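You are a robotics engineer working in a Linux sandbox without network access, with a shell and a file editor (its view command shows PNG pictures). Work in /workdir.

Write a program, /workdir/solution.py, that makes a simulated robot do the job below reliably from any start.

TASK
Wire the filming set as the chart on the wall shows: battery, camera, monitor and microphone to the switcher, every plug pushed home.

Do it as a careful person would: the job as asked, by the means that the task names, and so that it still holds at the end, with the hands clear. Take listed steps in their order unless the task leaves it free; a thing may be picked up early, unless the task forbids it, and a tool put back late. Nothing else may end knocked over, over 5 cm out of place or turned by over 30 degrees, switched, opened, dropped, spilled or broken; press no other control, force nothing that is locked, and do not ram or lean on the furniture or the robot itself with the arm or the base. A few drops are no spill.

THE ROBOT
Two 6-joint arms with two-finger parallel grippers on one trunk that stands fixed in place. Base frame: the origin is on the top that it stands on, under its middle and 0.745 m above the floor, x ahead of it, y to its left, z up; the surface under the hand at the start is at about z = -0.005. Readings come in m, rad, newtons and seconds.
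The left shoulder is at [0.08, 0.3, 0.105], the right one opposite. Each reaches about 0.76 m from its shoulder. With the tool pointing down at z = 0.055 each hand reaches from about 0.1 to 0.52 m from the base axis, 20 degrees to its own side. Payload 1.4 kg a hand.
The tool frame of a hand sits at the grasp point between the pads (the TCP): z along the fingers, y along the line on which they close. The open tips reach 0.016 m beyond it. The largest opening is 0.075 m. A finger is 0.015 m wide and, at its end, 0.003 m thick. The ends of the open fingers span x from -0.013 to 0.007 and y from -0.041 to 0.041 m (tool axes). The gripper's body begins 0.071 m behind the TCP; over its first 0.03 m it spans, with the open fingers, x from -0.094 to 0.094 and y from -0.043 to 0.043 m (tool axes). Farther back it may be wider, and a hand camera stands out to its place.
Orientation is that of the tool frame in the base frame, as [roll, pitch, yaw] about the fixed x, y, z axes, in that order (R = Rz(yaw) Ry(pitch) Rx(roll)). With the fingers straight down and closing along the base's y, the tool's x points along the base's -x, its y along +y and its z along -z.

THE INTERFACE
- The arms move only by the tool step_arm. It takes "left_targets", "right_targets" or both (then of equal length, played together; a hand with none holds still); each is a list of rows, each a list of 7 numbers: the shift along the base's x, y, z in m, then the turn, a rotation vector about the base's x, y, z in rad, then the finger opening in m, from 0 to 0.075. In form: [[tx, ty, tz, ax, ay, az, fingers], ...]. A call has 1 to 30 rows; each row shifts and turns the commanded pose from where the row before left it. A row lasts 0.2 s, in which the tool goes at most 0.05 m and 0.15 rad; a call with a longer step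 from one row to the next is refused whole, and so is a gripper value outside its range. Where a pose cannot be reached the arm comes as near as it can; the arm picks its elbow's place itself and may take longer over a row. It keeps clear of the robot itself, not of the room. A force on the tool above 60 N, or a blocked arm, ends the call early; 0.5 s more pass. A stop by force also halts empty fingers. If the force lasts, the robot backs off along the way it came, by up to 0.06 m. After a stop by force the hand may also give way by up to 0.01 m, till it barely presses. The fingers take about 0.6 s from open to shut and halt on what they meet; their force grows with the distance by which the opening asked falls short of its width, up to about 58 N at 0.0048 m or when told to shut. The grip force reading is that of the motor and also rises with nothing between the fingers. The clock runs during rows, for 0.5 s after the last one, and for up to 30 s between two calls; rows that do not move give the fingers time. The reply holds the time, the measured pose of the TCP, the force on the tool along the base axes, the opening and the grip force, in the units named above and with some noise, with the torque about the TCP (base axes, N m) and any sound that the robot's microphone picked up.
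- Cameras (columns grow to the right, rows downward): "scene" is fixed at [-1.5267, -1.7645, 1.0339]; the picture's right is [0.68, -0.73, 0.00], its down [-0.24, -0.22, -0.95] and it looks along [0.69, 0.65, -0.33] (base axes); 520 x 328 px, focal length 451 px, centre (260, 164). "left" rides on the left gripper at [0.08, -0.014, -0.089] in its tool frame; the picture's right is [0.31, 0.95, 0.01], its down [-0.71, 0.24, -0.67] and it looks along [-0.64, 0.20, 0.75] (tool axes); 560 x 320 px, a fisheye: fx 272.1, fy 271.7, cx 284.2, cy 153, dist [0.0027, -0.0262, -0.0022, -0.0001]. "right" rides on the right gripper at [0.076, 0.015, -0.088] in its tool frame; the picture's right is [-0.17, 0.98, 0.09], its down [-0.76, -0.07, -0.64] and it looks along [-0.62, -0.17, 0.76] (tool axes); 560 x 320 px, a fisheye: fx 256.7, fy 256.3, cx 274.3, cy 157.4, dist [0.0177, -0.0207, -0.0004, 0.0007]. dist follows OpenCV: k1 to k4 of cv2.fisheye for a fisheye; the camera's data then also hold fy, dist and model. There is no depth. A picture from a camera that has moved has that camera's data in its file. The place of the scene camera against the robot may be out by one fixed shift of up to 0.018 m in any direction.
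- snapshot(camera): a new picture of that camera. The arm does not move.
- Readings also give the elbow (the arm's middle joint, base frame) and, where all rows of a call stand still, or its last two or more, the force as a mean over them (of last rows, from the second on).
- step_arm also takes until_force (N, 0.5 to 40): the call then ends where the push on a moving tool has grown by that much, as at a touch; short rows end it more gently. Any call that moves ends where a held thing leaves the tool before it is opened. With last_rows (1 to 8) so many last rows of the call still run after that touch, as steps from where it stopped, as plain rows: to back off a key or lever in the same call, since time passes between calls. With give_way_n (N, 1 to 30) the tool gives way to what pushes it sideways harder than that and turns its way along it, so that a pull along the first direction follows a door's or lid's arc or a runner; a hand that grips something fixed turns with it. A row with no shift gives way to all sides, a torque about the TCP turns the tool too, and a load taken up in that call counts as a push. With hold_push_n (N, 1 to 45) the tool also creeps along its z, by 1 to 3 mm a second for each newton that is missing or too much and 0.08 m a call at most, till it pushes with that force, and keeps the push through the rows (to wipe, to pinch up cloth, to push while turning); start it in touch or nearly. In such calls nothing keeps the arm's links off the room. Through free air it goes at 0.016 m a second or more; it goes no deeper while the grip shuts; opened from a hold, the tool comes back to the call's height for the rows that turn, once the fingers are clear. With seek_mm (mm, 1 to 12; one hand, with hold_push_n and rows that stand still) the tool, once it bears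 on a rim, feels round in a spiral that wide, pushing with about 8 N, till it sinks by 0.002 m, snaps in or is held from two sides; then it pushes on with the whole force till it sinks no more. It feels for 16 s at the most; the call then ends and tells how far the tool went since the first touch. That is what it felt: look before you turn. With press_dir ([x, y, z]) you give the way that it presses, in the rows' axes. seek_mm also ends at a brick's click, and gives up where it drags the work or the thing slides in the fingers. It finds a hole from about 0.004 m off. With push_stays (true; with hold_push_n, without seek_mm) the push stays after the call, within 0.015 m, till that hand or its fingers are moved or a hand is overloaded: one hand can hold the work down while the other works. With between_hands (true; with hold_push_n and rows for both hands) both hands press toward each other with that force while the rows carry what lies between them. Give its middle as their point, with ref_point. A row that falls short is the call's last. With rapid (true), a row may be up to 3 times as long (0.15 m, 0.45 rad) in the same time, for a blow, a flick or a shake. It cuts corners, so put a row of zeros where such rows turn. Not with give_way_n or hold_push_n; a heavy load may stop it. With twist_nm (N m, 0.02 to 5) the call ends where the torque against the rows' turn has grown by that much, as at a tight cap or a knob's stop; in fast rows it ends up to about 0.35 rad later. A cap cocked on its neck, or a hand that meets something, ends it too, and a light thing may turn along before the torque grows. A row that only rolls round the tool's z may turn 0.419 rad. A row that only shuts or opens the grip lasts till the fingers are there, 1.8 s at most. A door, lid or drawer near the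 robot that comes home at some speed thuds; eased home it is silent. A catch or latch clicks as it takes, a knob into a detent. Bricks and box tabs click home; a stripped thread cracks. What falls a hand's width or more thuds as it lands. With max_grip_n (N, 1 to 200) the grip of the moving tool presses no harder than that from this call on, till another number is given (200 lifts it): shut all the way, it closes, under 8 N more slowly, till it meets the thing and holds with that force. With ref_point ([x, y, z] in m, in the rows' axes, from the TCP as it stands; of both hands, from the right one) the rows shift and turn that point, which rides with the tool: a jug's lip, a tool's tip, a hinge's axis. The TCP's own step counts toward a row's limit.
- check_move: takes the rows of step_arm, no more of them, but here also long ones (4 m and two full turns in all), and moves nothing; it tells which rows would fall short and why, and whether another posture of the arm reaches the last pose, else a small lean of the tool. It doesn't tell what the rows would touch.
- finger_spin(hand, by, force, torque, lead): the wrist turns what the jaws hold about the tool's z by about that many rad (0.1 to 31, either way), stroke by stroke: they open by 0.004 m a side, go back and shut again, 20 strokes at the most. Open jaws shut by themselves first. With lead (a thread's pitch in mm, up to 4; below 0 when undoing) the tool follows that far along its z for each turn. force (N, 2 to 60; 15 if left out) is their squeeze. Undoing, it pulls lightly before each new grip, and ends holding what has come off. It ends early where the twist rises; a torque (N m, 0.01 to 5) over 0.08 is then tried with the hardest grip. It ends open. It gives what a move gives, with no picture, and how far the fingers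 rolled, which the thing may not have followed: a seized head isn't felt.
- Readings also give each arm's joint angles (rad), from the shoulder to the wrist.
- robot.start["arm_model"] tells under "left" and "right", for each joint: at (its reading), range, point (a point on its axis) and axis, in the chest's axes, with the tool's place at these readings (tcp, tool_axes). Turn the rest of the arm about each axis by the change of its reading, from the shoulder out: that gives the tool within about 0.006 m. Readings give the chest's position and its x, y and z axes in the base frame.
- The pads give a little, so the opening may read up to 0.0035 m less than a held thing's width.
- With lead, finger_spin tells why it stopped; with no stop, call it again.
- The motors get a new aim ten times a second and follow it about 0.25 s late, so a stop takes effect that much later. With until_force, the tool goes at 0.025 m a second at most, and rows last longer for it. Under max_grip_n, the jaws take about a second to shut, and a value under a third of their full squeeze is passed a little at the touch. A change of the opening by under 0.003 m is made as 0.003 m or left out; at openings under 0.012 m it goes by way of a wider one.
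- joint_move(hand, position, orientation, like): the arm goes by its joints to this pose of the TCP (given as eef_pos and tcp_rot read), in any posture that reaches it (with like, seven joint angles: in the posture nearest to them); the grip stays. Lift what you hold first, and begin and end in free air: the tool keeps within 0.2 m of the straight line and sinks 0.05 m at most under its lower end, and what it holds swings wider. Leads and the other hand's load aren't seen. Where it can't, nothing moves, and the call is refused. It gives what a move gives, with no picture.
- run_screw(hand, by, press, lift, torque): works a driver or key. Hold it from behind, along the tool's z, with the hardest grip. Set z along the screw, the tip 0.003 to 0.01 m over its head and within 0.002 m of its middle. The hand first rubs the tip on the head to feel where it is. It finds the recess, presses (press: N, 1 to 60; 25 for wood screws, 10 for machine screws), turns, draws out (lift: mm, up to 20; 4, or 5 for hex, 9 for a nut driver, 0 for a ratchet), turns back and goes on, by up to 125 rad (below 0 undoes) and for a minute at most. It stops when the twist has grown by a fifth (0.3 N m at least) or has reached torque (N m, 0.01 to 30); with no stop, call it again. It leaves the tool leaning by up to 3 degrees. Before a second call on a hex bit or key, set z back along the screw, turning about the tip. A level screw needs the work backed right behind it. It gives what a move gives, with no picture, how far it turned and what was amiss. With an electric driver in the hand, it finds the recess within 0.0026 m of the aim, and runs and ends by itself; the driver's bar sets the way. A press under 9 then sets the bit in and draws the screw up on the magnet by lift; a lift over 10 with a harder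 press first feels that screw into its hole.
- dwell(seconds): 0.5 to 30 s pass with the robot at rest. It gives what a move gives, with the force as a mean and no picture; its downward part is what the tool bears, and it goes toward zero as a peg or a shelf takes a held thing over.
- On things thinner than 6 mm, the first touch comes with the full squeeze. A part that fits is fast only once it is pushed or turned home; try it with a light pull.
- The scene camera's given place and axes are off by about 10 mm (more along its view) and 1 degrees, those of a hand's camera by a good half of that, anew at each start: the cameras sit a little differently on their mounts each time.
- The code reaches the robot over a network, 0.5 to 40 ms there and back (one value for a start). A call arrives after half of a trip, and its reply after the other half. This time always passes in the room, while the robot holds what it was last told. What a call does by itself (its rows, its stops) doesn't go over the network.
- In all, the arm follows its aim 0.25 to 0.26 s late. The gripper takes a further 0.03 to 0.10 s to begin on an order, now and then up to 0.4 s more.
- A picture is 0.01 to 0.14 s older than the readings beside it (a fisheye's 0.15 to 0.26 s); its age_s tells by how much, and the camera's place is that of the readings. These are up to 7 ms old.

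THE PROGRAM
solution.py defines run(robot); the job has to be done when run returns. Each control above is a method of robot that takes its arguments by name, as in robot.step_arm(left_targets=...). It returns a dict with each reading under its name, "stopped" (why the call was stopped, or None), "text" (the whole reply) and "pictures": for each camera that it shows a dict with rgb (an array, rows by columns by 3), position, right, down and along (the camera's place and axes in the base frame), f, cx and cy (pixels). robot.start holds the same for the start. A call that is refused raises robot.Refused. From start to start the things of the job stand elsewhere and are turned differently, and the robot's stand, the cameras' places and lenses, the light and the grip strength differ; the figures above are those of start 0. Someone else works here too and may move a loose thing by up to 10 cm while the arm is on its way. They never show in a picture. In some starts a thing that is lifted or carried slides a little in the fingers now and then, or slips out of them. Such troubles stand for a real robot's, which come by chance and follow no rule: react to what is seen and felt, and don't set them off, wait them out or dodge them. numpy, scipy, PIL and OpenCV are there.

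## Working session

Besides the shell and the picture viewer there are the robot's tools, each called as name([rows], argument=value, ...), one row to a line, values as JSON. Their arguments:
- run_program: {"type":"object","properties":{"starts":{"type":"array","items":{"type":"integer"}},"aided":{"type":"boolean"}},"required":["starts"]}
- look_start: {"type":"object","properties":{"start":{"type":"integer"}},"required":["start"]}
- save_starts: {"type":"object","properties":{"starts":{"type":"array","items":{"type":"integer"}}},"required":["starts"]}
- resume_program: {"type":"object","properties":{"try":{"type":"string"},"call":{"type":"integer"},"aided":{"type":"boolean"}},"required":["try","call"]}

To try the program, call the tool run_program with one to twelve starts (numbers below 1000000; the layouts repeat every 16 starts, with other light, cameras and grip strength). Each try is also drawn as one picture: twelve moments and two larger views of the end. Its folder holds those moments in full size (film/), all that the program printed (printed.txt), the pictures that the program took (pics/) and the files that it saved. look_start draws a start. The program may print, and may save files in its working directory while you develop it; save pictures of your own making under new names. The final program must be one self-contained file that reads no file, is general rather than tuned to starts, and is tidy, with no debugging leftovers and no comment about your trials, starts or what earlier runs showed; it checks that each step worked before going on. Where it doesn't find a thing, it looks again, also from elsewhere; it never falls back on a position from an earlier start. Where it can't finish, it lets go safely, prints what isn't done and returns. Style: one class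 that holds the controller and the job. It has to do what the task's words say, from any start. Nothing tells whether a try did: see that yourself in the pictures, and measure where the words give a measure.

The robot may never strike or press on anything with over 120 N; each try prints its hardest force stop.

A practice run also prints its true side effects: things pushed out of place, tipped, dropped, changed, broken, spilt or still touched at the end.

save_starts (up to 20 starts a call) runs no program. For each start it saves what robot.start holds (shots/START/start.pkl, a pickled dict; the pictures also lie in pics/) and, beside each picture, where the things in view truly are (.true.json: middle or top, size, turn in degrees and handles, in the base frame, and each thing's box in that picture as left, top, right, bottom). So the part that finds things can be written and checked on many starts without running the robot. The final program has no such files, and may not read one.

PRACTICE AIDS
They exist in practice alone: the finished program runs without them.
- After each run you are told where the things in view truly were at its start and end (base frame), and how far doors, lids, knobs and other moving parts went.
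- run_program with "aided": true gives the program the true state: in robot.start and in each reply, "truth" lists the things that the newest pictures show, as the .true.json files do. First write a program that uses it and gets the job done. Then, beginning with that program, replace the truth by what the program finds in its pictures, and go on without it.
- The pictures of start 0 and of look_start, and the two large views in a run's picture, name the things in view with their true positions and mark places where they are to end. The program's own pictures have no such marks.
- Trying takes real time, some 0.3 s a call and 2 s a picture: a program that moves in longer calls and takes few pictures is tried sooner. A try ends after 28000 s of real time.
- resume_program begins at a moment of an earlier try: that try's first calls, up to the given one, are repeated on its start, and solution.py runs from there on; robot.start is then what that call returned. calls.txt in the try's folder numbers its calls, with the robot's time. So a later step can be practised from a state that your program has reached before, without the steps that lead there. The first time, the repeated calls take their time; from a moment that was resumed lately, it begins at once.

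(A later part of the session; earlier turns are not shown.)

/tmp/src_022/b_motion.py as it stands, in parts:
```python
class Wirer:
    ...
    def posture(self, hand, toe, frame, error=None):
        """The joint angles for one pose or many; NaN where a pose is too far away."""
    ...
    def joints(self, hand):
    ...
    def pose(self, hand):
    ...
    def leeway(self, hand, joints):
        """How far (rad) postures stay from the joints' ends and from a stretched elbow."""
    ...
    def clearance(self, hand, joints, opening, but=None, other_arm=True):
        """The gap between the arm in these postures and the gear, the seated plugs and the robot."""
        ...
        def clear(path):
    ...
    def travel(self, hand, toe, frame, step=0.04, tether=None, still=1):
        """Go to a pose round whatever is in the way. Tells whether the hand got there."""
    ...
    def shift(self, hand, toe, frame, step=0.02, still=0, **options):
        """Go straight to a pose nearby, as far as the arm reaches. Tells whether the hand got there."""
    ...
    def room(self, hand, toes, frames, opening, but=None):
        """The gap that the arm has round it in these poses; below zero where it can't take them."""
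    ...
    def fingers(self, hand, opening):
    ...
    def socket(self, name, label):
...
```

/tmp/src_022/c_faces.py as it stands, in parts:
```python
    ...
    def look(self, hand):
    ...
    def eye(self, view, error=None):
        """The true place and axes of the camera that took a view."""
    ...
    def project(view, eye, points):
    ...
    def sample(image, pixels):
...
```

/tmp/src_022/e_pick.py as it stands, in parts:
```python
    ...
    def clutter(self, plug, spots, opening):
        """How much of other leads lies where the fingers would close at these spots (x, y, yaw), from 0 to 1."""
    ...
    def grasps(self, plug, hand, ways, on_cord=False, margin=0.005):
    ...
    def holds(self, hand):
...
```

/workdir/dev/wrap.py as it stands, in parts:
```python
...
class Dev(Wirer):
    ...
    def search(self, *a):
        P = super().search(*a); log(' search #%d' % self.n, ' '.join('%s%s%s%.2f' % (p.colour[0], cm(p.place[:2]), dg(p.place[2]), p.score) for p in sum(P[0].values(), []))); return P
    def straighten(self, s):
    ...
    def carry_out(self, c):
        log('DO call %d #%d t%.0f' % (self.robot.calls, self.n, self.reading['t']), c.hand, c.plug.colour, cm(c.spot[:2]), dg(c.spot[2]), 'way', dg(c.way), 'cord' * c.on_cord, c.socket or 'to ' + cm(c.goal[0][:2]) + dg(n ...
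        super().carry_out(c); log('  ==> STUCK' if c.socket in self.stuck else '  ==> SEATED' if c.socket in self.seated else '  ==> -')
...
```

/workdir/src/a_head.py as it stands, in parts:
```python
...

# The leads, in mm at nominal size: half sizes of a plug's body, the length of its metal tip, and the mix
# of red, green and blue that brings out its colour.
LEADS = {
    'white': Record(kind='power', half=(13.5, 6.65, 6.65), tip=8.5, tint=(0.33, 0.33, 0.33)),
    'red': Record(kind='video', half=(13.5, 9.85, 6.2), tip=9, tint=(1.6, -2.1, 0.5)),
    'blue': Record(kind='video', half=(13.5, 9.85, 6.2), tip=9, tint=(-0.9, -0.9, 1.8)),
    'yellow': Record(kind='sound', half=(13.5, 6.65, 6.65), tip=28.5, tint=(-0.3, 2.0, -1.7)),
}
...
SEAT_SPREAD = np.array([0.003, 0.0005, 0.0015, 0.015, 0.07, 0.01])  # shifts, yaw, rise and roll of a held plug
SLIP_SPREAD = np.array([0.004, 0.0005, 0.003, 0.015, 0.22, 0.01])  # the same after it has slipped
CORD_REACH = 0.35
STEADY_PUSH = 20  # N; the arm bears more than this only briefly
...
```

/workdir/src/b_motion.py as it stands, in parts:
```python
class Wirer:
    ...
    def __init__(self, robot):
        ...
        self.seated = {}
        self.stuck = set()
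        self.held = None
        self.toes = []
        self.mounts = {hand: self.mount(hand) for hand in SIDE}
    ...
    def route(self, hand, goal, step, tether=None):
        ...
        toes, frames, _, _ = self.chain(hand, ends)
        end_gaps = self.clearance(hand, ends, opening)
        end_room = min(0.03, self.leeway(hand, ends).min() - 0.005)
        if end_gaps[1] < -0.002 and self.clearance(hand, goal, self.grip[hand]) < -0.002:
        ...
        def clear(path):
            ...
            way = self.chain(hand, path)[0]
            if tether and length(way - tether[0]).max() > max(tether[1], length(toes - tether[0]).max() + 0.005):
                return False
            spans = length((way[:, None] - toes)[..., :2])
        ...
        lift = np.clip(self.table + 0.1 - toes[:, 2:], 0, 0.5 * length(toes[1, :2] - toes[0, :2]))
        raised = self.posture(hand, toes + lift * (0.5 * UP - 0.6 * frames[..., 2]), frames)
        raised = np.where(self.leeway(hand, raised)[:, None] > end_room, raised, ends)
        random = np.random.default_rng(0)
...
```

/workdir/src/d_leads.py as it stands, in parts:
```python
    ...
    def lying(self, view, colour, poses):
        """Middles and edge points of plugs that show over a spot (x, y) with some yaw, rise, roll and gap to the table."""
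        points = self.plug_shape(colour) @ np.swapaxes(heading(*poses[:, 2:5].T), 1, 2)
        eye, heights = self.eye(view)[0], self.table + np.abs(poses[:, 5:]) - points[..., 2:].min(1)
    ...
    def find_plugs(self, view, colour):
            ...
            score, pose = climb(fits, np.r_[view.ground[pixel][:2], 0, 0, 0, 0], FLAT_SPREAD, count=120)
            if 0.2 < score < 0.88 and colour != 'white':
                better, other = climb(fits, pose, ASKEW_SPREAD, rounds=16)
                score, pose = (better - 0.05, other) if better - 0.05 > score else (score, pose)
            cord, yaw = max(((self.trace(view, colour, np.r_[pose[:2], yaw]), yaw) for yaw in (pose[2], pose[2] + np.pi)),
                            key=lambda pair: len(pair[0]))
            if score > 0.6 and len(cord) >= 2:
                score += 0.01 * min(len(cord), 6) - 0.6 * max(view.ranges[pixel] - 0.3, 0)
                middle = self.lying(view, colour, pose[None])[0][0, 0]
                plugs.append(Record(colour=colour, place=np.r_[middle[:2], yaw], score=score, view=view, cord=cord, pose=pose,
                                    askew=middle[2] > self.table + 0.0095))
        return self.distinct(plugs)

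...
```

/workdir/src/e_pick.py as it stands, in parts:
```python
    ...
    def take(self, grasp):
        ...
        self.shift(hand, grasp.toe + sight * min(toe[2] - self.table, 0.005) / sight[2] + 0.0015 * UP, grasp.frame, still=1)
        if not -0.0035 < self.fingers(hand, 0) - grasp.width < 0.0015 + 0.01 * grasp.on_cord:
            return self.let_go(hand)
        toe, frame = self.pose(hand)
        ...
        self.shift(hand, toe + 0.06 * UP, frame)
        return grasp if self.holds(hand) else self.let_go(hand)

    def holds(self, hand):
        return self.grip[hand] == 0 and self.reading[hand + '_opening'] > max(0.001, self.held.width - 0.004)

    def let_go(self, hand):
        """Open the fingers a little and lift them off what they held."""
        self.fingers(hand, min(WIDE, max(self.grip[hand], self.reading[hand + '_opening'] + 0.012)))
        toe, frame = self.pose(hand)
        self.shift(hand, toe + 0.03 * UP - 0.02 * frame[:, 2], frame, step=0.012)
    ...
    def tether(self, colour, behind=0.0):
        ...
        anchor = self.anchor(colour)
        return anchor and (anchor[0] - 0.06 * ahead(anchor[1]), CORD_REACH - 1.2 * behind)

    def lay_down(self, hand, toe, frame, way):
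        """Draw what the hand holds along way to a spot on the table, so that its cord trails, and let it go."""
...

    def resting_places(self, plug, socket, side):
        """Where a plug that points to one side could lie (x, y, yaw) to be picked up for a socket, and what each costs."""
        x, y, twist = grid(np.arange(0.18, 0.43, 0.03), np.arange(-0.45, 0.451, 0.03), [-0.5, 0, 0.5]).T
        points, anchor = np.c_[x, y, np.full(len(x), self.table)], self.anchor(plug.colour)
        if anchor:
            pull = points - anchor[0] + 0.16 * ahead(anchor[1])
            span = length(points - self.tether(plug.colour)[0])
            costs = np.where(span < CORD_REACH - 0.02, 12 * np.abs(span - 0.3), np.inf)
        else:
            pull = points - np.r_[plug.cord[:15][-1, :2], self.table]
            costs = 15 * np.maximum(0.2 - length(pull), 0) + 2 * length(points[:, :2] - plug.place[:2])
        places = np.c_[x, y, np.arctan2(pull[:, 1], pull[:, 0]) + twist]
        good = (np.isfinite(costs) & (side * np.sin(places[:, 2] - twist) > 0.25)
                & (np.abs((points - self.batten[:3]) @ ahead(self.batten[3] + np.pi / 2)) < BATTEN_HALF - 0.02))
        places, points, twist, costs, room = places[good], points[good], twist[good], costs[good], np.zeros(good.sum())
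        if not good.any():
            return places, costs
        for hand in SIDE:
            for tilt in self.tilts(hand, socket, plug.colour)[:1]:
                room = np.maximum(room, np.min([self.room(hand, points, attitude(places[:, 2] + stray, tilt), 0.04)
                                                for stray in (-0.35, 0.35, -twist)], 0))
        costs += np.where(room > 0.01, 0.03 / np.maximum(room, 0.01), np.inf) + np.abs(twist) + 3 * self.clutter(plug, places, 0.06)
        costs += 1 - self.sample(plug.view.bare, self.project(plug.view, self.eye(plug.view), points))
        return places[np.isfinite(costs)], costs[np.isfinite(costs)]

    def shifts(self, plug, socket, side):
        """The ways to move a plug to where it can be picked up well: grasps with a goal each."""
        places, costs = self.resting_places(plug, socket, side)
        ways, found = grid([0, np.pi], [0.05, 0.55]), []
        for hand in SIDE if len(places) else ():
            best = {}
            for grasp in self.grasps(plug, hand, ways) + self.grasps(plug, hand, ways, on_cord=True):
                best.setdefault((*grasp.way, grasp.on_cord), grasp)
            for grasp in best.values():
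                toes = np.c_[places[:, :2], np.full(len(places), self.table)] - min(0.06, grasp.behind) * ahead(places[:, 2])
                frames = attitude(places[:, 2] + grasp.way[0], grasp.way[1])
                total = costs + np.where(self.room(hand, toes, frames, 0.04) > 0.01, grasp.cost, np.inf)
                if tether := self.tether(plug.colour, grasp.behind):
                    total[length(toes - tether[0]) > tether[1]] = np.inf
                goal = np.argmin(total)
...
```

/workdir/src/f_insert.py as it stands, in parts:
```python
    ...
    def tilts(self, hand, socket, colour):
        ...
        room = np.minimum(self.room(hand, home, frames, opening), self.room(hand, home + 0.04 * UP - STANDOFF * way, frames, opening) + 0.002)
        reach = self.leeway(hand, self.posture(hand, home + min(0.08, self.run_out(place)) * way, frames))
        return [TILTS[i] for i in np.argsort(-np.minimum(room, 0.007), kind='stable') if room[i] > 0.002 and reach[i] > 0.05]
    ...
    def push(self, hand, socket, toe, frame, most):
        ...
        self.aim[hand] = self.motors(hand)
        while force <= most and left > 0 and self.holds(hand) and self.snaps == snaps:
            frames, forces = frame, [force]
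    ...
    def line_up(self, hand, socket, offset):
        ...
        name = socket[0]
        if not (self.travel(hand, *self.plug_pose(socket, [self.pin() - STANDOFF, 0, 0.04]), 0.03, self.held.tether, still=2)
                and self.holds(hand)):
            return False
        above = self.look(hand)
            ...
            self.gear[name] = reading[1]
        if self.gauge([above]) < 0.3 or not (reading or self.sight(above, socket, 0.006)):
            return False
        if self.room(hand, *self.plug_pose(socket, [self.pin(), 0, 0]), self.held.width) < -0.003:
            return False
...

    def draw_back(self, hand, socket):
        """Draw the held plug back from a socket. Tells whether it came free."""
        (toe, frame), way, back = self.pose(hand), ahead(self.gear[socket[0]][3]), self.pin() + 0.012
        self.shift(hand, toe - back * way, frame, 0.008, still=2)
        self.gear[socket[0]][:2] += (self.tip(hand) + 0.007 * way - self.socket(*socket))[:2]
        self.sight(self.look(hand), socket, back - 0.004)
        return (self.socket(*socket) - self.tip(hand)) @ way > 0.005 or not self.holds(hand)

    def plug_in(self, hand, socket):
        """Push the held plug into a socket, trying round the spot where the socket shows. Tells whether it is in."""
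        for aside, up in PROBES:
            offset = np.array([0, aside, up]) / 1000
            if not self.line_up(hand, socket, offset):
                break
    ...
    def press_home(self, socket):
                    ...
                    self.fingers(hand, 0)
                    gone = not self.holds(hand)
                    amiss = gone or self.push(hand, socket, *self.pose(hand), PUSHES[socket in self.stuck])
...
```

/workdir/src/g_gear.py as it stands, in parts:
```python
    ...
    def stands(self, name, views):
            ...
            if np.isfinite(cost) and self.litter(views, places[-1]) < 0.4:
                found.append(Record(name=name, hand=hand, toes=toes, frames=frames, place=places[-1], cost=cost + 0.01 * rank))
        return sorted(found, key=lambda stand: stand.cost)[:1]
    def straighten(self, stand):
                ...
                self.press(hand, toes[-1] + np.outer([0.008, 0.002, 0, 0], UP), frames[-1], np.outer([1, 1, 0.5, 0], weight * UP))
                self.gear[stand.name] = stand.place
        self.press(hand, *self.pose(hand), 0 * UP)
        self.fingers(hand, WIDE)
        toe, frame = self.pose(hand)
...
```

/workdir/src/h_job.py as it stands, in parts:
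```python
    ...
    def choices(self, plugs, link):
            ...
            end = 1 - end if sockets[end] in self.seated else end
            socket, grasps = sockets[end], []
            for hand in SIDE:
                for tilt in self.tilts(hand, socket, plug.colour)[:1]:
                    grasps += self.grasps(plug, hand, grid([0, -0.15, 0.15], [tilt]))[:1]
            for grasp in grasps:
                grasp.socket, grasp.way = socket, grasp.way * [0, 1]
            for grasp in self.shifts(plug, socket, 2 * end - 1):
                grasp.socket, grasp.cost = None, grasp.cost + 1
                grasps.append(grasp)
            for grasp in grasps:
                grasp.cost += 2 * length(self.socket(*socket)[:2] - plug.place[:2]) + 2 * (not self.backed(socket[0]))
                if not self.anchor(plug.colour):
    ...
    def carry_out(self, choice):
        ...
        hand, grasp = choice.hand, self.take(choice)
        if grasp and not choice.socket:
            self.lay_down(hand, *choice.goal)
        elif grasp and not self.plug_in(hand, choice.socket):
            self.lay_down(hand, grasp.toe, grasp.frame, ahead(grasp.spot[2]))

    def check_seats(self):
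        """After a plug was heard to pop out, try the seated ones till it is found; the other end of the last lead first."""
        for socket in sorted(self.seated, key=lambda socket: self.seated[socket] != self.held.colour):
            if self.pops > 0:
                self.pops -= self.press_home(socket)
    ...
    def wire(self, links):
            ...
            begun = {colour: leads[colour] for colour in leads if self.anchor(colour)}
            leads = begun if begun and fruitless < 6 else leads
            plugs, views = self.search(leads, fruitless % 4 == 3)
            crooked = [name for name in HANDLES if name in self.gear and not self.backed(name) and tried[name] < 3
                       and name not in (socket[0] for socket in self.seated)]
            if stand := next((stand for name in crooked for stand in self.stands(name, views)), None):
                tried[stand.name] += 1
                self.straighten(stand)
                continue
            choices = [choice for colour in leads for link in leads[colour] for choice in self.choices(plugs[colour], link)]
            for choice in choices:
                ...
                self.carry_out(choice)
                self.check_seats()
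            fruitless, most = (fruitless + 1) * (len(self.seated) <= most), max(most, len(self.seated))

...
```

```bash
cd /workdir; cat > dev/t26.py <<'E'
# all candidate fits, cropped: t26.py "[(run,i,colour)]"
import sys; sys.path.insert(0,'/workdir/dev')
from off import *
import off
from mont import mont
I=[];L=[]
for run,i,c in eval(sys.argv[1]):
    w,v=at(run,i); F=[]; T=[]; cl=climb
    def rec(*a,**k): r=cl(*a,**k); F.append(r); return r
    off.climb=rec; tr=w.trace
    def rt(*a): r=tr(*a); T.append((len(F),r)); return r
    w.trace=rt; P=w.find_plugs(v,c); e=w.eye(v); Z=2
    if not F: print(run,i,'no blob'); continue
    j=max(range(len(F)),key=lambda j:F[j][0]); s,p=F[j]; m,pts=w.lying(v,c,p[None]); cc=w.project(v,e,m[0,0]).astype(int)
    im=cv2.resize(np.uint8(255*(cv2.getRectSubPix(v.rgb,(125,125),cc*1.)[...,::-1]/255).clip(0,1)**.75),None,fx=Z,fy=Z,interpolation=cv2.INTER_CUBIC); X=lambda q:np.int32((w.project(v,e,q)-cc+62.5)*Z)
    cv2.polylines(im,[cv2.convexHull(X(pts[0]))],True,(0,255,0),1); T=[r for k,r in T if k>j][:2]
    for r,k in zip(T,[(0,0,255),(255,0,255)]):
        for q in r: cv2.circle(im,tuple(X(np.r_[q[:2],w.table+.004])),2,k,-1)
    I.append(im); L.append('%s#%d %.2f %s %d'%(run[9:],i,s,[len(r) for r in T],len(P)))
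mont(I,5,'/workdir/view/a.png',1,labels=L)
E
export OMP_NUM_THREADS=1; python dev/t26.py "[('022_start3',i,'blue') for i in (57,80,98,103,120,122,125,136,139,147)]+[('022_start8',i,'blue') for i in (60,77,88,99,121,159,214)]+[('022_start0',93,'white'),('022_start11',67,'white'),('022_start8',145,'white')]"
```

```text
(no output)
```

View /workdir/view/a.png

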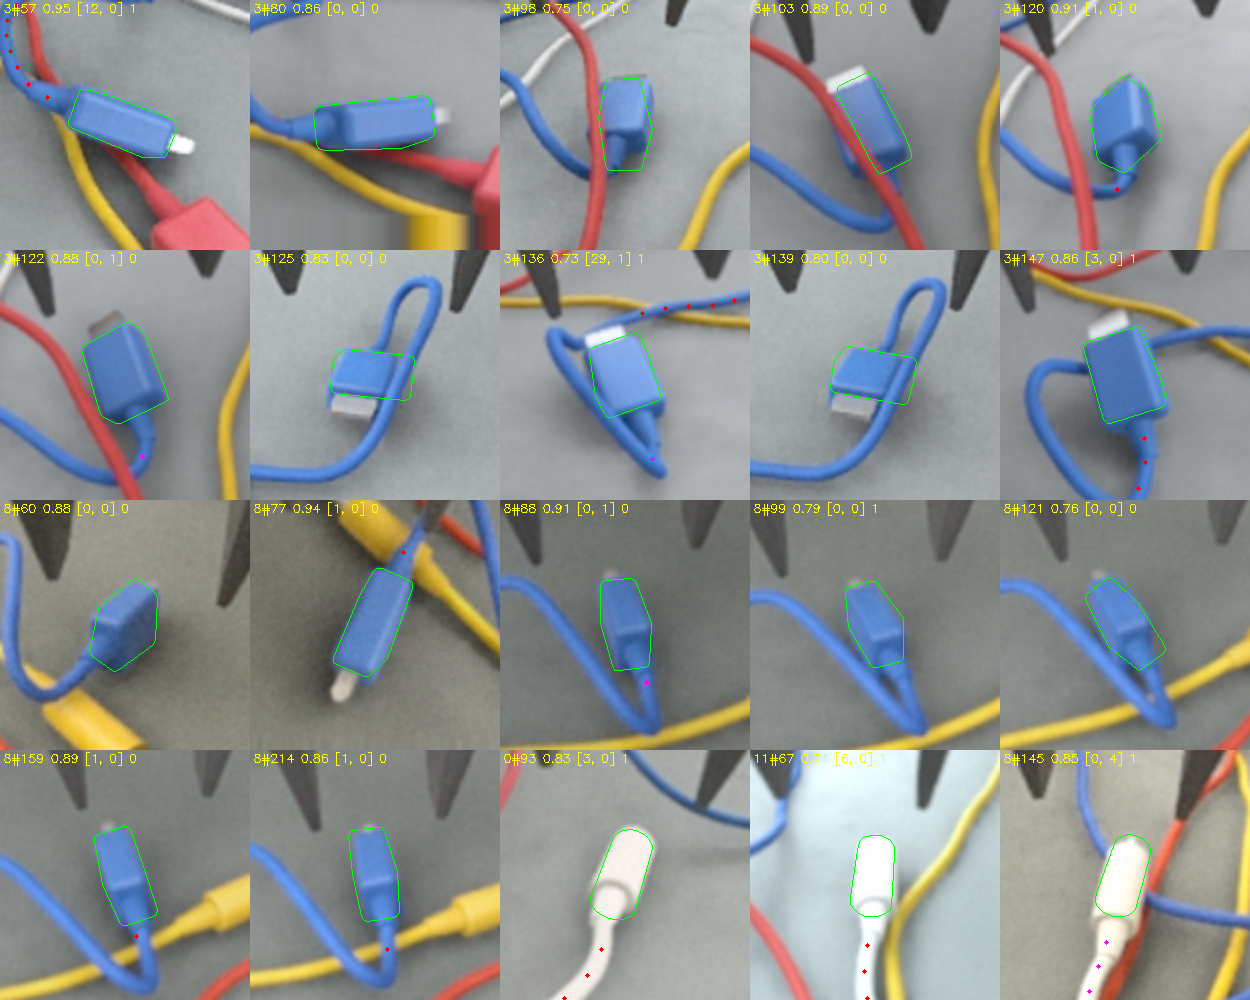

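```bash
cd /workdir; python - <<'E'
import re,glob
for f in sorted(glob.glob('/workdir/runs/0(18|19|22)*/log.txt'.replace('(18|19|22)','[12][0-9]'))):
    s=open(f).read(); k=re.findall(r'cal k ([\d.]+)',s)
    if not k or f[14:17] not in('018','019','022'): continue
    k=float(k[-1]); o=[float(x)/k for x in re.findall(r'take True .*?shut\[([\d.]+)\]',s)]
    F=[x for x in o if x>15]; R=[x for x in o if 8<x<15]
    print(f[14:-8],k,F and '%.1f-%.1f'%(min(F),max(F)),R and '%.1f-%.1f'%(min(R),max(R)))
E
grep -B3 -A8 STUCK runs/022_start2/log.txt | cut -c1-220; grep -A22 "MIC\|microphone" runs/022_start2/push.txt | head -60 | cut -c1-80
```

```text
018_start0 1.031 [] []
018_start10 0.995 18.9-19.2 []
018_start2 0.98 18.9-18.9 11.4-11.8
018_start3 0.997 19.0-19.0 12.1-12.1
019_start0 1.029 19.2-21.1 12.0-12.3
019_start10 0.996 18.9-19.2 11.9-12.2
019_start11 0.996 19.0-19.3 11.5-12.3
019_start2 0.978 18.8-18.9 []
019_start3 0.998 18.9-19.0 12.1-12.6
019_start6 1.036 18.9-19.2 []
022_start0 1.031 18.9-19.4 12.1-12.1
022_start1 1.003 18.8-19.1 11.6-11.9
022_start10 0.992 19.0-19.3 12.0-12.3
022_start11 0.996 19.0-19.3 12.3-12.3
022_start15 1.019 18.8-19.4 12.0-12.3
022_start2 0.979 18.9-19.3 11.4-11.8
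022_start3 0.996 17.8-20.5 12.1-12.2
022_start8 1.026 18.9-21.0 11.6-11.9
      ~ camera [454 210 7] [470 210 5]
    after  sight1[-13.5 0.5 0.5] [6.5 -0.5 0.2] true [3.2 0.9 1.3]<2 1>
    push [3.2 0.9 1.3]<2 1>  24[22.4 -4.9 0.7][4.2 0.8 1.4]<9 -1>F[-24 5 6]
  ==> STUCK
 search #63 b[314 -154]<-109>0.94
DO call 282 #63 t487 left blue [314 -154] <-109> way <0 37>  ('switcher', 'IN 2') cost 1.2
      ~ camera [470 210 5] [480 213 0]
  take True [-1.2 -1.0 -0.2] shut[18.5] <0 37>[37]
    ! 307 snap None ['push', 'push', 'press', 'press']
    #64 q0.64 sight1[0.2 -0.4 1.1] #65 q0.63[0.0 -0.1 -0.0]<0 2> push [-3.9 0.1 0.9]<1 0> SNAP 6[9.5 0.3 1.7][8.1 -0.3 1.1]<1 -2>F[-6 1 -1]
  ==> SEATED
 search #72 w[227 256]<116>1.02 w[389 -154]<-79>0.96 y[162 -332]<-92>1.00 y[154 106]<106>1.00
('microphone', 'SOUND')
  504
  [-3.5 -0.7 0.8] true[-73.0 -0.3 0.9]<-180 0>
  2[3.7 -0.3 1.1][-66.0 -1.4 1.5]<-180 1>F[-2 0 -1]
  2[7.0 -0.1 0.6][-63.0 -0.4 1.5]<-180 1>F[-1 -0 -2]
  2[10.3 -0.0 0.7][-60.0 -0.5 1.5]<-180 1>F[-1 -1 -2]
  2[12.5 -0.1 0.5][-58.0 -0.5 0.9]<-180 0>F[-3 0 -0]
  2[14.9 0.2 0.3][-55.0 -0.6 0.9]<-180 0>F[-2 -0 -0]
  2[17.9 0.1 -0.2][-52.0 -0.6 1.5]<-180 1>F[-1 0 1]
  2[19.2 0.6 0.2][-51.0 -0.7 1.5]<-180 1>F[-4 -0 2]
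  4[20.9 0.7 0.8][-50.0 -0.7 0.9]<-180 0>F[-5 -1 4]
  6[23.8 0.5 0.6][-47.0 -0.7 0.9]<-180 0>F[-6 -0 1]
  6[26.3 0.5 0.6][-45.0 -0.8 1.5]<-180 1>F[-4 -0 -0]
  6[29.0 0.5 0.4][-42.0 -0.8 0.9]<-180 0>F[-5 -1 1]
  0[28.0 -0.1 -0.4][-42.0 -0.8 1.5]<-180 1>F[-2 -1 2]
('switcher', 'MIC')
  540
  [-4.0 0.9 0.4] true[-70.2 -0.6 -0.1]<-180 0>
  2[6.2 -0.1 0.2][-61.2 0.7 0.5]<179 1>F[-1 -1 -1]
  2[10.6 -0.1 -0.4][-57.2 0.6 0.5]<179 1>F[-2 -1 -0]
  2[12.0 -0.6 -0.3][-56.2 -0.0 0.5]<-180 1>F[-3 -0 0]
  4[14.1 -0.7 -0.3][-54.2 -0.1 1.1]<-180 2>F[-4 -2 -1]
  4[14.7 -0.8 -0.2][-53.2 -0.2 0.5]<-180 1>F[-4 -1 1]
  6[17.7 -1.1 -0.3][-51.2 -0.2 1.1]<-180 2>F[-7 -0 3]
  6[18.9 -1.0 0.0][-49.2 -0.3 0.5]<-180 1>F[-7 -1 1]
  8[20.4 -1.4 0.2][-49.2 -0.3 1.5]<-180 1>F[-9 -2 5]
  10[29.0 -0.9 1.3][-40.2 -0.6 0.9]<-180 0>F[-5 1 -1]
  0[27.4 -0.3 0.6][-40.2 -0.6 0.9]<-180 0>F[-1 -0 -1]
('camera', 'VIDEO')
  560
  [0.0 0.0 0.0] true[3.5 0.0 1.1]<0 3>
  2[0.8 1.2 -0.1][3.5 0.0 1.1]<0 3>F[-5 1 2]
  4[0.9 0.7 0.8][3.5 0.0 0.7]<0 2>F[-2 -0 -1]
  6[1.6 0.8 0.9][3.5 0.0 1.1]<0 3>F[-4 0 -2]
  8[1.7 0.8 1.3][3.5 0.0 0.7]<0 2>F[-3 0 -2]
  10[2.3 1.6 1.7][3.5 -0.4 0.7]<-1 2>F[-6 -0 -2]
  12[4.9 1.3 2.8][6.5 0.0 2.1]<0 3>F[-7 -1 -1]
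  12[6.7 0.8 1.9][7.5 0.0 1.1]<0 3>F[-9 0 -2]
```

```bash
cd /workdir; grep -A24 "camera" runs/022_start2/push.txt | head -36 | cut -c1-80; grep -n "camera" runs/022_start2/log.txt | cut -c1-200; python - <<'E'
import sys; sys.path.insert(0,'/workdir/dev')
from off import *
w,v=at('022_start2',60); print(v.hand,np.degrees(w.joints(v.hand)),w.run_out(w.gear['camera']),w.gear['camera'],w.batten)
for h in SIDE:
    for t in w.tilts(h,('camera','VIDEO'),'blue'):
        p=w.gear['camera']; home=w.socket('camera','VIDEO')+heading(p[3])@(GRIP_POINT-[.0135,0,0]); print(h,np.degrees(t),[w.leeway(h,w.posture(h,home+x*ahead(p[3]),attitude(p[3],t))).round(2) for x in (0,.02,.04)],w.room(h,home,attitude(p[3],t),.03))
E
```

```text
('camera', 'VIDEO')
  261
  [-4.2 -0.5 -0.5] true[-5.3 -1.1 -0.7]<0 1>
  2[2.7 -0.0 2.2][0.0 1.3 2.3]<0 1>F[-1 1 0]
  2[3.6 -0.5 1.9][0.0 1.3 2.3]<0 1>F[-3 -0 0]
  4[6.4 -1.9 0.8][1.9 0.1 0.3]<0 1>F[-1 3 -0]
  4[6.8 -2.1 1.0][1.9 0.1 1.3]<0 1>F[-5 -0 -2]
  6[13.7 -3.4 1.3][1.8 0.1 0.3]<-1 1>F[-3 4 1]
  6[20.7 -4.7 1.3][1.6 0.1 1.7]<-2 2>F[-3 -1 -2]
  6[27.0 -4.0 0.2][2.7 -0.0 0.3]<-1 1>F[-5 2 1]
  6[30.6 -0.9 0.3][3.1 0.4 1.3]<3 1>F[-5 1 -1]
  6[33.3 2.3 0.3][2.2 0.4 1.3]<6 1>F[-6 0 -3]
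  6[34.8 3.0 0.3][3.3 0.4 0.9]<8 0>F[-6 0 -2]
  8[36.6 2.7 0.3][4.3 0.4 0.9]<8 0>F[-9 2 2]
  10[36.6 2.7 0.3][4.3 0.4 0.9]<8 0>F[-9 2 2]
  0[33.8 5.1 1.3][4.3 0.4 0.9]<8 0>F[2 4 1]
('camera', 'VIDEO')
  279
  [0.0 0.0 0.0] true[3.2 0.9 1.3]<2 1>
  2[0.2 -1.3 0.0][3.1 -0.1 1.3]<2 1>F[-1 -1 -1]
  4[2.7 -3.2 0.1][3.1 -0.1 1.3]<2 1>F[-1 2 -1]
  4[3.4 -2.8 0.1][3.2 0.9 0.9]<2 0>F[-2 2 1]
  6[7.2 -3.7 0.7][3.2 0.9 1.3]<2 1>F[-4 -0 -2]
  6[10.8 -3.8 1.0][3.1 -0.1 2.3]<2 1>F[-3 -1 -3]
  6[11.7 -3.4 -0.3][3.2 -0.1 0.9]<3 0>F[-4 -0 -3]
  8[14.0 -2.1 0.1][3.2 0.4 0.9]<5 0>F[-6 1 -3]
  8[15.3 -0.8 0.2][3.3 0.4 0.9]<7 0>F[-6 0 -3]
  10[17.3 -0.9 0.3][3.3 0.4 0.9]<8 0>F[-10 3 1]
  10[17.6 -1.1 0.5][3.3 0.4 1.9]<8 0>F[-10 3 -2]
  12[18.8 -1.6 0.4][4.3 0.4 1.4]<8 -1>F[-12 3 3]
  14[19.9 -2.7 -0.3][4.2 0.8 1.4]<9 -1>F[-15 3 4]
  16[20.8 -3.1 0.0][4.2 0.8 1.4]<9 -1>F[-19 1 2]
  18[21.7 -4.4 0.1][4.2 0.8 1.4]<9 -1>F[-21 5 5]
  20[22.4 -4.9 0.7][4.2 0.8 1.4]<9 -1>F[-24 5 6]
  24[22.4 -4.9 0.7][4.2 0.8 1.4]<9 -1>F[-24 5 6]
  0[14.8 1.2 1.0][4.2 0.8 1.0]<9 -2>F[-1 2 1]
30:DO call 228 #58 t410 right blue [212 208] <126> way <0 48>  ('camera', 'VIDEO') cost 4.8
33:      ~ camera [454 210 7] [470 210 5]
39:      ~ camera [470 210 5] [480 213 0]
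82:  PRESS_HOME #116 ('camera', 'VIDEO') True  shut[18.5]
right [ 68.61  56.57  46.66  49.11 -40.54  51.09] 0.02297467296921474 [0.39 0.2  0.04 0.13] [ 0.54 -0.02  0.26  0.02]
left 43.0 [np.float64(0.64), np.float64(0.7), np.float64(0.76)] 0.010727037331823907
left 48.00000000000001 [np.float64(0.56), np.float64(0.61), np.float64(0.67)] 0.012176570439611761
left 37.0 [np.float64(0.75), np.float64(0.81), np.float64(0.87)] 0.002425695376669725
right 48.00000000000001 [np.float64(0.33), np.float64(0.2), np.float64(-0.05)] 0.012176570439611688
```

```bash
cd /workdir; cat > /tmp/e.py <<'E'
import sys; sys.path.insert(0,'/workdir/dev')
from ed import *
sub("""# The leads, in mm at nominal size: half sizes of a plug's body, the length of its metal tip, and the mix
# of red, green and blue that brings out its colour.""","""# The leads, in mm at nominal size: half sizes of a plug's body, the opening of fingers that hold it square,
# the length of its metal tip, and the mix of red, green and blue that brings out its colour.""",
"6.65), tip=8.5","6.65), grip=12, tip=8.5","6.65), tip=28.5","6.65), grip=12, tip=28.5",
"6.2), tip=9, tint=(1.6","6.2), grip=19.1, tip=9, tint=(1.6","6.2), tip=9, tint=(-0.9","6.2), grip=19.1, tip=9, tint=(-0.9",
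"np.array([0.004, 0.0005, 0.003, 0.015, 0.22, 0.01])","np.array([0.007, 0.0005, 0.005, 0.015, 0.22, 0.01])",
"CORD_REACH = 0.35","CORD_REACH = 0.375",
"np.swapaxes(heading(*poses[:, 2:5].T), 1, 2)","np.swapaxes(heading(*poses[:, 2:4].T) @ heading(0, 0, poses[:, 4]), 1, 2)",
"""        raised = self.posture(hand, toes + lift * (0.5 * UP - 0.6 * frames[..., 2]), frames)
""","""        tops = toes + lift * (0.5 * UP - 0.6 * frames[..., 2]) - stake
        raised = self.posture(hand, stake + tops * np.minimum(1, reach / length(tops))[:, None], frames)
""",
"""            if tether and length(way - tether[0]).max() > max(tether[1], length(toes - tether[0]).max() + 0.005):
""","""            if length(way - stake).max() > reach + 0.005:
""",
"""        end_gaps = self.clearance(hand, ends, opening)
""","""        stake, reach = tether or (toes[0], np.inf)
        reach = max(reach, length(toes - stake).max())
        end_gaps = self.clearance(hand, ends, opening)
""",
"""            if 0.2 < score < 0.88 and colour != 'white':""","""            if (0.55 if colour == 'white' else 0.2) < score < 0.9:""",
"""                score, pose = (better - 0.05, other) if better - 0.05 > score else (score, pose)
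            cord, yaw = max(((self.trace(view, colour, np.r_[pose[:2], yaw]), yaw) for yaw in (pose[2], pose[2] + np.pi)),
                            key=lambda pair: len(pair[0]))
            if score > 0.6 and len(cord) >= 2:
                score += 0.01 * min(len(cord), 6) - 0.6 * max(view.ranges[pixel] - 0.3, 0)
                middle = self.lying(view, colour, pose[None])[0][0, 0]
                plugs.append(Record(colour=colour, place=np.r_[middle[:2], yaw], score=score, view=view, cord=cord, pose=pose,
                                    askew=middle[2] > self.table + 0.0095))
""","""                score, pose = (better - 0.03, other) if better - 0.03 > score else (score, pose)
            middle, yaws = self.lying(view, colour, pose[None])[0][0, 0], pose[2] + [0, np.pi]
            necks = middle - np.multiply.outer(np.outer([1, -1], np.linspace(0.017, 0.025, 5)), heading(*pose[2:4])[:, 0])
            necks = self.sample(paint, self.project(view, self.eye(view), necks)).mean(1)
            cords = [self.trace(view, colour, np.r_[pose[:2], yaw]) for yaw in yaws]
            rear = np.argmax([min(len(cord), 6) for cord in cords] + necks * (1 if colour == 'white' else 10))
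            if score > 0.6 and (len(cords[rear]) >= 2 or colour != 'white' and necks[rear] > 0.6):
                score += 0.01 * min(len(cords[rear]), 6) - 0.6 * max(view.ranges[pixel] - 0.3, 0)
                plugs.append(Record(colour=colour, place=np.r_[middle[:2], yaws[rear]], score=score, view=view, cord=cords[rear],
                                    rolled=LEADS[colour].kind == 'video' and abs(pose[4]) > 0.4, pose=pose))
""",
"home + min(0.08, self.run_out(place)) * way","home + min(0.08, self.run_out(place) + 0.025) * way",
# take
"""        if not -0.0035 < self.fingers(hand, 0) - grasp.width < 0.0015 + 0.01 * grasp.on_cord:
""","""        least, most = (0.001, 0.016) if grasp.on_cord else (0.009, grasp.width + 0.0015 + 0.003 * grasp.plug.rolled)
        if not least < self.fingers(hand, 0) < most:
""",
"""        return grasp if self.holds(hand) else self.let_go(hand)""","""        return grasp if self.holds(hand) else self.let_go(hand)""",
"""    def holds(self, hand):
        return self.grip[hand] == 0 and self.reading[hand + '_opening'] > max(0.001, self.held.width - 0.004)
""","""    def holds(self, hand):
        return self.grip[hand] == 0 and self.reading[hand + '_opening'] > 0.001

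    def holds_square(self, hand, tolerance=0.0013):
        grip = LEADS[self.held.colour].grip * self.scale / 1000
        return self.holds(hand) and abs(self.reading[hand + '_opening'] - grip - 0.0003) < tolerance
""",
"left > 0 and self.holds(hand) and","left > 0 and self.holds_square(hand, 0.004) and",
"""        if not (self.travel(hand, *self.plug_pose(socket, [self.pin() - STANDOFF, 0, 0.04]), 0.03, self.held.tether, still=2)
                and self.holds(hand)):
""","""        over = self.plug_pose(socket, [self.pin() - STANDOFF, 0, 0.04])
        if not (self.holds_square(hand) and self.travel(hand, *over, 0.03, self.held.tether, still=2) and self.holds_square(hand)):
""",
"""        if self.gauge([above]) < 0.3 or not (reading or self.sight(above, socket, 0.006)):
            return False
""","""        if self.gauge([above]) < 0.41:
            return False
        if not (reading or self.sight(above, socket, 0.006)):
            self.astray.add(name)
            return False
""",
"        self.stuck = set()\n","        self.stuck = set()\n        self.astray = set()\n",
)
method('lay_down','''
    def lay_down(self, hand, goals):
        """Take what the hand holds to the first of these goals that it can reach, so that its cord trails, and let it go."""
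        for toe, frame, way in 2 * goals:
            starts = toe + 0.03 * UP - np.outer([np.clip((toe - self.pose(hand)[0]) @ way, 0, 0.06), 0], way)
            start = starts[int(self.room(hand, starts[0], frame, self.held.width) < 0.005)]
            if not self.holds(hand) or self.travel(hand, start, frame, 0.03, self.held.tether):
                break
        else:
            toe, frame = self.pose(hand)
            toes = np.r_[toe[:2], self.table] - np.outer([0, 0.03, 0.06], ahead(self.batten[3]))
            toe = toes[np.argmax(np.minimum(self.room(hand, toes, frame, 0.04), 0.02))]
        if self.holds(hand):
            self.shift(hand, toe + 0.016 * UP, frame)
            if LEADS[self.held.colour].kind == 'video' and 0.01 < self.reading[hand + '_opening'] < 0.018 * self.scale:
                # A flat plug that is held on edge is rolled over, so that it comes to lie on its face.
                frames = turn(np.outer([1.05, -1.05], way)) @ frame
                room = self.room(hand, toe + 0.016 * UP, frames, 0.03)
                frame = frames[np.argmax(room)] if room.max() > 0 else frame
                self.shift(hand, toe + 0.016 * UP, frame, still=1)
            else:
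                self.shift(hand, toe + 0.003 * UP, frame)
        self.let_go(hand)
''')
method('resting_places','''
    def resting_places(self, plug, socket, side):
        """Where a plug that points to one side could lie (x, y, yaw) to be picked up for a socket, and what each costs."""
        x, y, twist = grid(np.arange(0.17, 0.43, 0.03), np.arange(-0.46, 0.461, 0.02), [-0.5, 0, 0.5]).T
        points, anchor = np.c_[x, y, np.full(len(x), self.table)], self.anchor(plug.colour)
        # A cord that is pushed together keeps its kinks, so every place leaves it drawn out.
        if anchor:
            pull = points - anchor[0] + 0.12 * ahead(anchor[1])
            slack = CORD_REACH - length(points - self.tether(plug.colour)[0])
            costs = np.where(slack > 0, 40 * np.maximum(slack - 0.02, 0), np.inf)
        else:
            tail = plug.cord[:15][-1, :2] if len(plug.cord) else plug.place[:2]
            pull = points - np.r_[tail, self.table]
            costs = 15 * np.maximum(0.2 - length(pull), 0) + 2 * length(points[:, :2] - plug.place[:2])
        places = np.c_[x, y, np.arctan2(pull[:, 1], pull[:, 0]) + twist]
        good = ((costs < 5) & (side * np.sin(places[:, 2] - twist) > 0.25)
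                & (np.abs((points - self.batten[:3]) @ ahead(self.batten[3] + np.pi / 2)) < BATTEN_HALF - 0.02))
        places, points, twist, costs, room = places[good], points[good], twist[good], costs[good], np.zeros(good.sum())
        if not good.any():
            return places, costs
        for hand in SIDE:
            for tilt in self.tilts(hand, socket, plug.colour)[:1]:
                room = np.maximum(room, np.min([self.room(hand, points, attitude(places[:, 2] + stray, tilt), 0.04)
                                                for stray in (-0.35, 0.35, -twist)], 0))
        costs += np.where(room > 0.01, 0.03 / np.maximum(room, 0.01), np.inf) + np.abs(twist) + 2 * self.clutter(plug, places, 0.06)
        costs += 1 - self.sample(plug.view.bare, self.project(plug.view, self.eye(plug.view), points))
        return places[np.isfinite(costs)], costs[np.isfinite(costs)]

    def destination(self, grasp, places, costs):
        """The best of these resting places for a grasp: its cost, and a list of no or one goal for the hand."""
        if len(places):
            toes = np.c_[places[:, :2], np.full(len(places), self.table)] - 1.1 * grasp.behind * ahead(places[:, 2])
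            frames = attitude(places[:, 2] + grasp.way[0], grasp.way[1])
            costs = np.where(self.room(grasp.hand, toes, frames, 0.04) > 0.01, costs, np.inf)
            best = np.argmin(costs)
            if np.isfinite(costs[best]):
                return costs[best], [(toes[best], frames[best], ahead(places[best, 2]))]
        return np.inf, []
''')
method('shifts','')
sub("CORD_REACH - 1.2 * behind","CORD_REACH - 1.1 * behind")
method('draw_back','''
    def draw_back(self, hand, socket):
        """Draw the held plug back from a socket. Tells whether it came free, leaving the gear behind."""
        (toe, frame), way, back, gaps = self.pose(hand), ahead(self.gear[socket[0]][3]), self.pin() + 0.012, []
        for stroke in (back, back + 0.016):
            self.shift(hand, toe - stroke * way, frame, 0.008, still=2)
            self.gear[socket[0]][:2] += (self.tip(hand) + (sum(gaps) + 0.007) * way - self.socket(*socket))[:2]
            self.sight(self.look(hand), socket, back - 0.004)
            gaps.append((self.socket(*socket) - self.tip(hand)) @ way)
            if gaps[-1] > min(0.005, gaps[0] + 0.007) or not self.holds_square(hand, 0.004):
                return True
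        return False
''')
sub("""            socket, grasps = sockets[end], []
            for hand in SIDE:
                for tilt in self.tilts(hand, socket, plug.colour)[:1]:
                    grasps += self.grasps(plug, hand, grid([0, -0.15, 0.15], [tilt]))[:1]
            for grasp in grasps:
                grasp.socket, grasp.way = socket, grasp.way * [0, 1]
            for grasp in self.shifts(plug, socket, 2 * end - 1):
                grasp.socket, grasp.cost = None, grasp.cost + 1
                grasps.append(grasp)
            for grasp in grasps:
""","""            socket, grasps, ways = sockets[end], [], grid([0, np.pi], [0.05, 0.55])
            places, costs = self.resting_places(plug, socket, 2 * end - 1)
            for hand in SIDE:
                for tilt in self.tilts(hand, socket, plug.colour)[:1]:
                    for grasp in self.grasps(plug, hand, grid([0, -0.15, 0.15], [tilt]))[:1]:
                        grasp.socket, grasp.way, grasp.cost = socket, grasp.way * [0, 1], grasp.cost + 4 * plug.rolled
                        grasp.goals = self.destination(grasp, places, costs)[1]
                        grasps.append(grasp)
                options = self.grasps(plug, hand, ways) + self.grasps(plug, hand, ways, on_cord=True)
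                for grasp in {(*grasp.way, grasp.on_cord): grasp for grasp in options[::-1]}.values():
                    cost, grasp.goals = self.destination(grasp, places, costs)
                    grasp.socket, grasp.cost = None, grasp.cost + cost + 1.5
                    grasps += [grasp] * len(grasp.goals)
            for grasp in grasps:
""",
"""        if grasp and not choice.socket:
            self.lay_down(hand, *choice.goal)
        elif grasp and not self.plug_in(hand, choice.socket):
            self.lay_down(hand, grasp.toe, grasp.frame, ahead(grasp.spot[2]))
""","""        if grasp and not (choice.socket and self.plug_in(hand, choice.socket)):
            self.lay_down(hand, choice.goals + [(grasp.toe, grasp.frame, ahead(grasp.spot[2]))])
""",
"""        for socket in sorted(self.seated, key=lambda socket: self.seated[socket] != self.held.colour):
""","""        for socket in sorted(self.seated, key=lambda socket: self.seated[socket] != self.held.colour):
""",
"""            leads = begun if begun and fruitless < 6 else leads
""","""            leads = begun if begun and fruitless < 6 else leads
            self.look_for(self.astray)
            self.astray.clear()
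""",
"""                self.straighten(stand)
""","""                self.straighten(stand)
                self.astray.add(stand.name)
""",
"""                self.check_seats()
""","""                if choice.socket in self.stuck:
                    self.press_home(choice.socket)
                self.check_seats()
""",
"""                self.gear[stand.name] = stand.place
        self.press(hand, *self.pose(hand), 0 * UP)
""","""            (toe, frame), place = self.pose(hand), self.gear[stand.name]
            spin = turn_between(frames[0], frame)[2]
            self.gear[stand.name] = np.r_[(toe + turn(spin * UP) @ (place[:3] - toes[0]))[:2], place[2], place[3] + spin]
        self.press(hand, *self.pose(hand), 0 * UP)
""","frames=frames, place=places[-1], cost","frames=frames, cost",
"gone = not self.holds(hand)","gone = not self.holds_square(hand, 0.004)")
wrap("cm(c.goal[0][:2]) + dg(np.arctan2(c.goal[2][1], c.goal[2][0]))","cm(c.goals[0][0][:2]) + dg(np.arctan2(*c.goals[0][2][1::-1]))","dg(p.place[2]), p.score)","dg(p.place[2]) + 'R' * int(p.rolled), p.score)")
E
python /tmp/e.py; export OMP_NUM_THREADS=1; python dev/t25.py 022 > /tmp/o2 & python dev/t23.py 018,019,022 "[None]"; wait; cat /tmp/o2; grep -A3 "DO STAND mic" runs/022_start8/log.txt | head -3;  grep -B2 "DO STAND mic" runs/022_start8/log.txt | cut -c1-200
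```

```text
None 89 mean [-0.9  0.1 -1.8  0.  63.2] sd [4.8 1.5 2.1 3.  6.9] minq 40 [('22t3', 149, 'b', -24), ('22t8', 147, 'w', 7), ('22t1', 93, 'w', 6), ('22t3', 50, 'b', -5)]
22t0#69 r z9 r0 0.91 [ 5. -3.] dyaw 2 [ 4. -6.] 2
22t0#93 w z12 r-8 0.87 [10. -3.] dyaw 7 [0. 0.] 0
22t1#91 w z10 r0 0.95 [ 1. -0.] dyaw 3 [10.  1.] 0
22t11#67 w z9 r-2 0.77 [ 8. -2.] dyaw -2 [0. 0.] 0
22t11#71 y z8 r-4 0.91 [-7. -0.] dyaw 2 [-0. -2.] 11
22t2#45 r z8 r-2 0.98 [2. 2.] dyaw -8 [0. 0.] 0
22t3#46 b z3 r0 0.89 [1. 1.] dyaw 2 [16. -1.] 0
22t3#48 b z8 r0 0.94 [2. 2.] dyaw 7 [-4. 72.] 2
22t3#57 b z14 r-27 0.98 [-2.  4.] dyaw 129 [ -0. -48.] 0
22t3#80 b z14 r-27 0.90 [ 1. -5.] dyaw 117 [-17.  49.] 8
22t3#98 b z5 r0 0.83 [-7. -5.] dyaw 176 [-21.  73.] 0
22t3#103 b z5 r0 MISS
22t3#105 b z5 r0 0.81 [11.  6.] dyaw -1 [ 21. 104.] 4
22t3#120 b z7 r0 0.94 [ 0. -2.] dyaw -176 [-0. 49.] 0
22t3#122 b z7 r0 0.86 [ 0. -1.] dyaw -179 [  2. -30.] 1
22t3#125 b z7 r17 MISS
22t3#136 b z7 r17 0.78 [ 5. -2.] dyaw -13 [10. 15.] 11
22t3#139 b z7 r17 MISS
22t3#147 b z13 r31 0.87 [4. 1.] dyaw -166 [ 9. -8.] 10
22t3#178 w z3 r0 0.93 [ 1. -3.] dyaw 1 [-24.  12.] 0
22t8#55 b z6 r0 0.89 [-3.  1.] dyaw 2 [13.  0.] 0
22t8#60 y z7 r0 MISS
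22t8#61 b z13 r-8 0.90 [ 4. -0.] dyaw 55 [  6. -80.] 4
22t8#66 b z13 r-9 0.94 [-5.  1.] dyaw 80 [ 0. 82.] 0
22t8#77 b z13 r-9 0.92 [-4. -4.] dyaw 85 [-1. 77.] 0
22t8#82 b z13 r-9 0.94 [-4.  2.] dyaw 81 [ -4. -78.] 0
22t8#88 b z10 r0 0.89 [7. 0.] dyaw 9 [ -9. -94.] 0
22t8#99 b z10 r0 0.77 [14. -3.] dyaw 14 [  0. -90.] 0
22t8#110 b z10 r0 0.92 [ 0. -1.] dyaw 7 [ 15. -87.] 3
22t8#121 b z10 r0 0.75 [ 5. -2.] dyaw 19 [ 7. 61.] 1
22t8#145 w z13 r3 0.94 [16. -0.] dyaw -3 [9. 4.] 0
22t8#159 b z11 r0 0.90 [ 4. -0.] dyaw 1 [ -4. 100.] 3
22t8#170 b z11 r0 0.86 [2. 0.] dyaw 1 [-2. 78.] 4
22t8#181 b z11 r0 0.94 [-5. -2.] dyaw -0 [-6. 77.] 0
22t8#192 b z11 r0 0.86 [8. 2.] dyaw 2 [ 1. 93.] 2
22t8#203 b z11 r0 0.91 [-4. -1.] dyaw -3 [  9. -84.] 0
22t8#214 b z11 r0 0.89 [5. 1.] dyaw 4 [10. 86.] 3
109
DO STAND microphone [-154 -306]<-62> [-154 -306]<-62>  shut[34.5]
      ~ microphone [443 -328 -57] [453 -314 -5]
 search #36 w[311 -272]<-92>0.98 w[355 169]<75>0.97 r[238 -164]<-124>0.96 r[261 257]<102>0.95 b[315 283]<125>0.92 b[390 -140]<-55>0.88 y[273 -238]<-93>0.99 y[178 202]<116>0.96
 search #35 w[310 -272]<-92>0.99 w[355 171]<73>0.97 r[260 258]<96>1.02 r[239 -165]<-115>0.97 b[313 282]<133>1.02 b[390 -140]<-53>0.85 y[274 -238]<-94>0.98 y[178 198]<119>0.96
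    ! 122 None stopped in row 4 (right hand): the held thing left the tool; the commanded pose is now the ['straighten', 'straighten', 'press', 'press']
DO STAND microphone [-154 -306]<-62> [-154 -306]<-62>  shut[34.5]
      ~ microphone [443 -328 -57] [453 -314 -5]
 search #36 w[311 -272]<-92>0.98 w[355 169]<75>0.97 r[238 -164]<-124>0.96 r[261 257]<102>0.95 b[315 283]<125>0.92 b[390 -140]<-55>0.88 y[273 -238]<-93>0.99 y[178 202]<116>0.96
DO STAND microphone [-154 -306]<-62> [-137 -361]<0>  shut[36.5]
```

```bash
cd /workdir; export OMP_NUM_THREADS=1; cat > /tmp/t.py <<'E'
import sys; sys.path.insert(0,'/workdir/dev')
from off import *
np.set_printoptions(precision=1)
for run,i in (('022_start8',147),('022_start0',95),('022_start15',32)):
    w,v=at(run,i); v0=at(run,i-1)[1]
    for s0 in ([0,0,0],[-.018,0,.01],[-.012,0,.008]):
        w.held.seat=np.r_[s0,0,0,0]; q=w.gauge([v0,v]); print(run,'%.2f'%q,w.held.seat[:3]*1e3,np.degrees(w.held.seat[3:]))
E
python /tmp/t.py; python dev/t24.py "[('022_start8',146),('022_start8',147),('022_start15',31),('022_start15',32),('022_start1',93)]"
```

```text
022_start8 0.50 [-3.1  1.1  4.7] [ 0.4 11.4 -0. ]
022_start8 0.59 [-16.6   0.5   8.4] [-0.3  4.5 -0.1]
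022_start8 0.59 [-17.    0.5   8.5] [-0.3  4.3 -0.1]
022_start0 0.61 [-9.3  0.5  5.7] [-0.6 -8.7 -0. ]
022_start0 0.60 [-10.    0.5   5.9] [-0.1 -8.6 -0.4]
022_start0 0.61 [-9.2  0.6  5.6] [-0.4 -8.5  0. ]
022_start15 0.47 [1.1 0.1 0.9] [-0.5  0.   0.1]
022_start15 0.47 [0.7 0.  1. ] [-0.2  0.   0.2]
022_start15 0.47 [1.2 0.4 0.8] [-1.   0.2  0.2]
```

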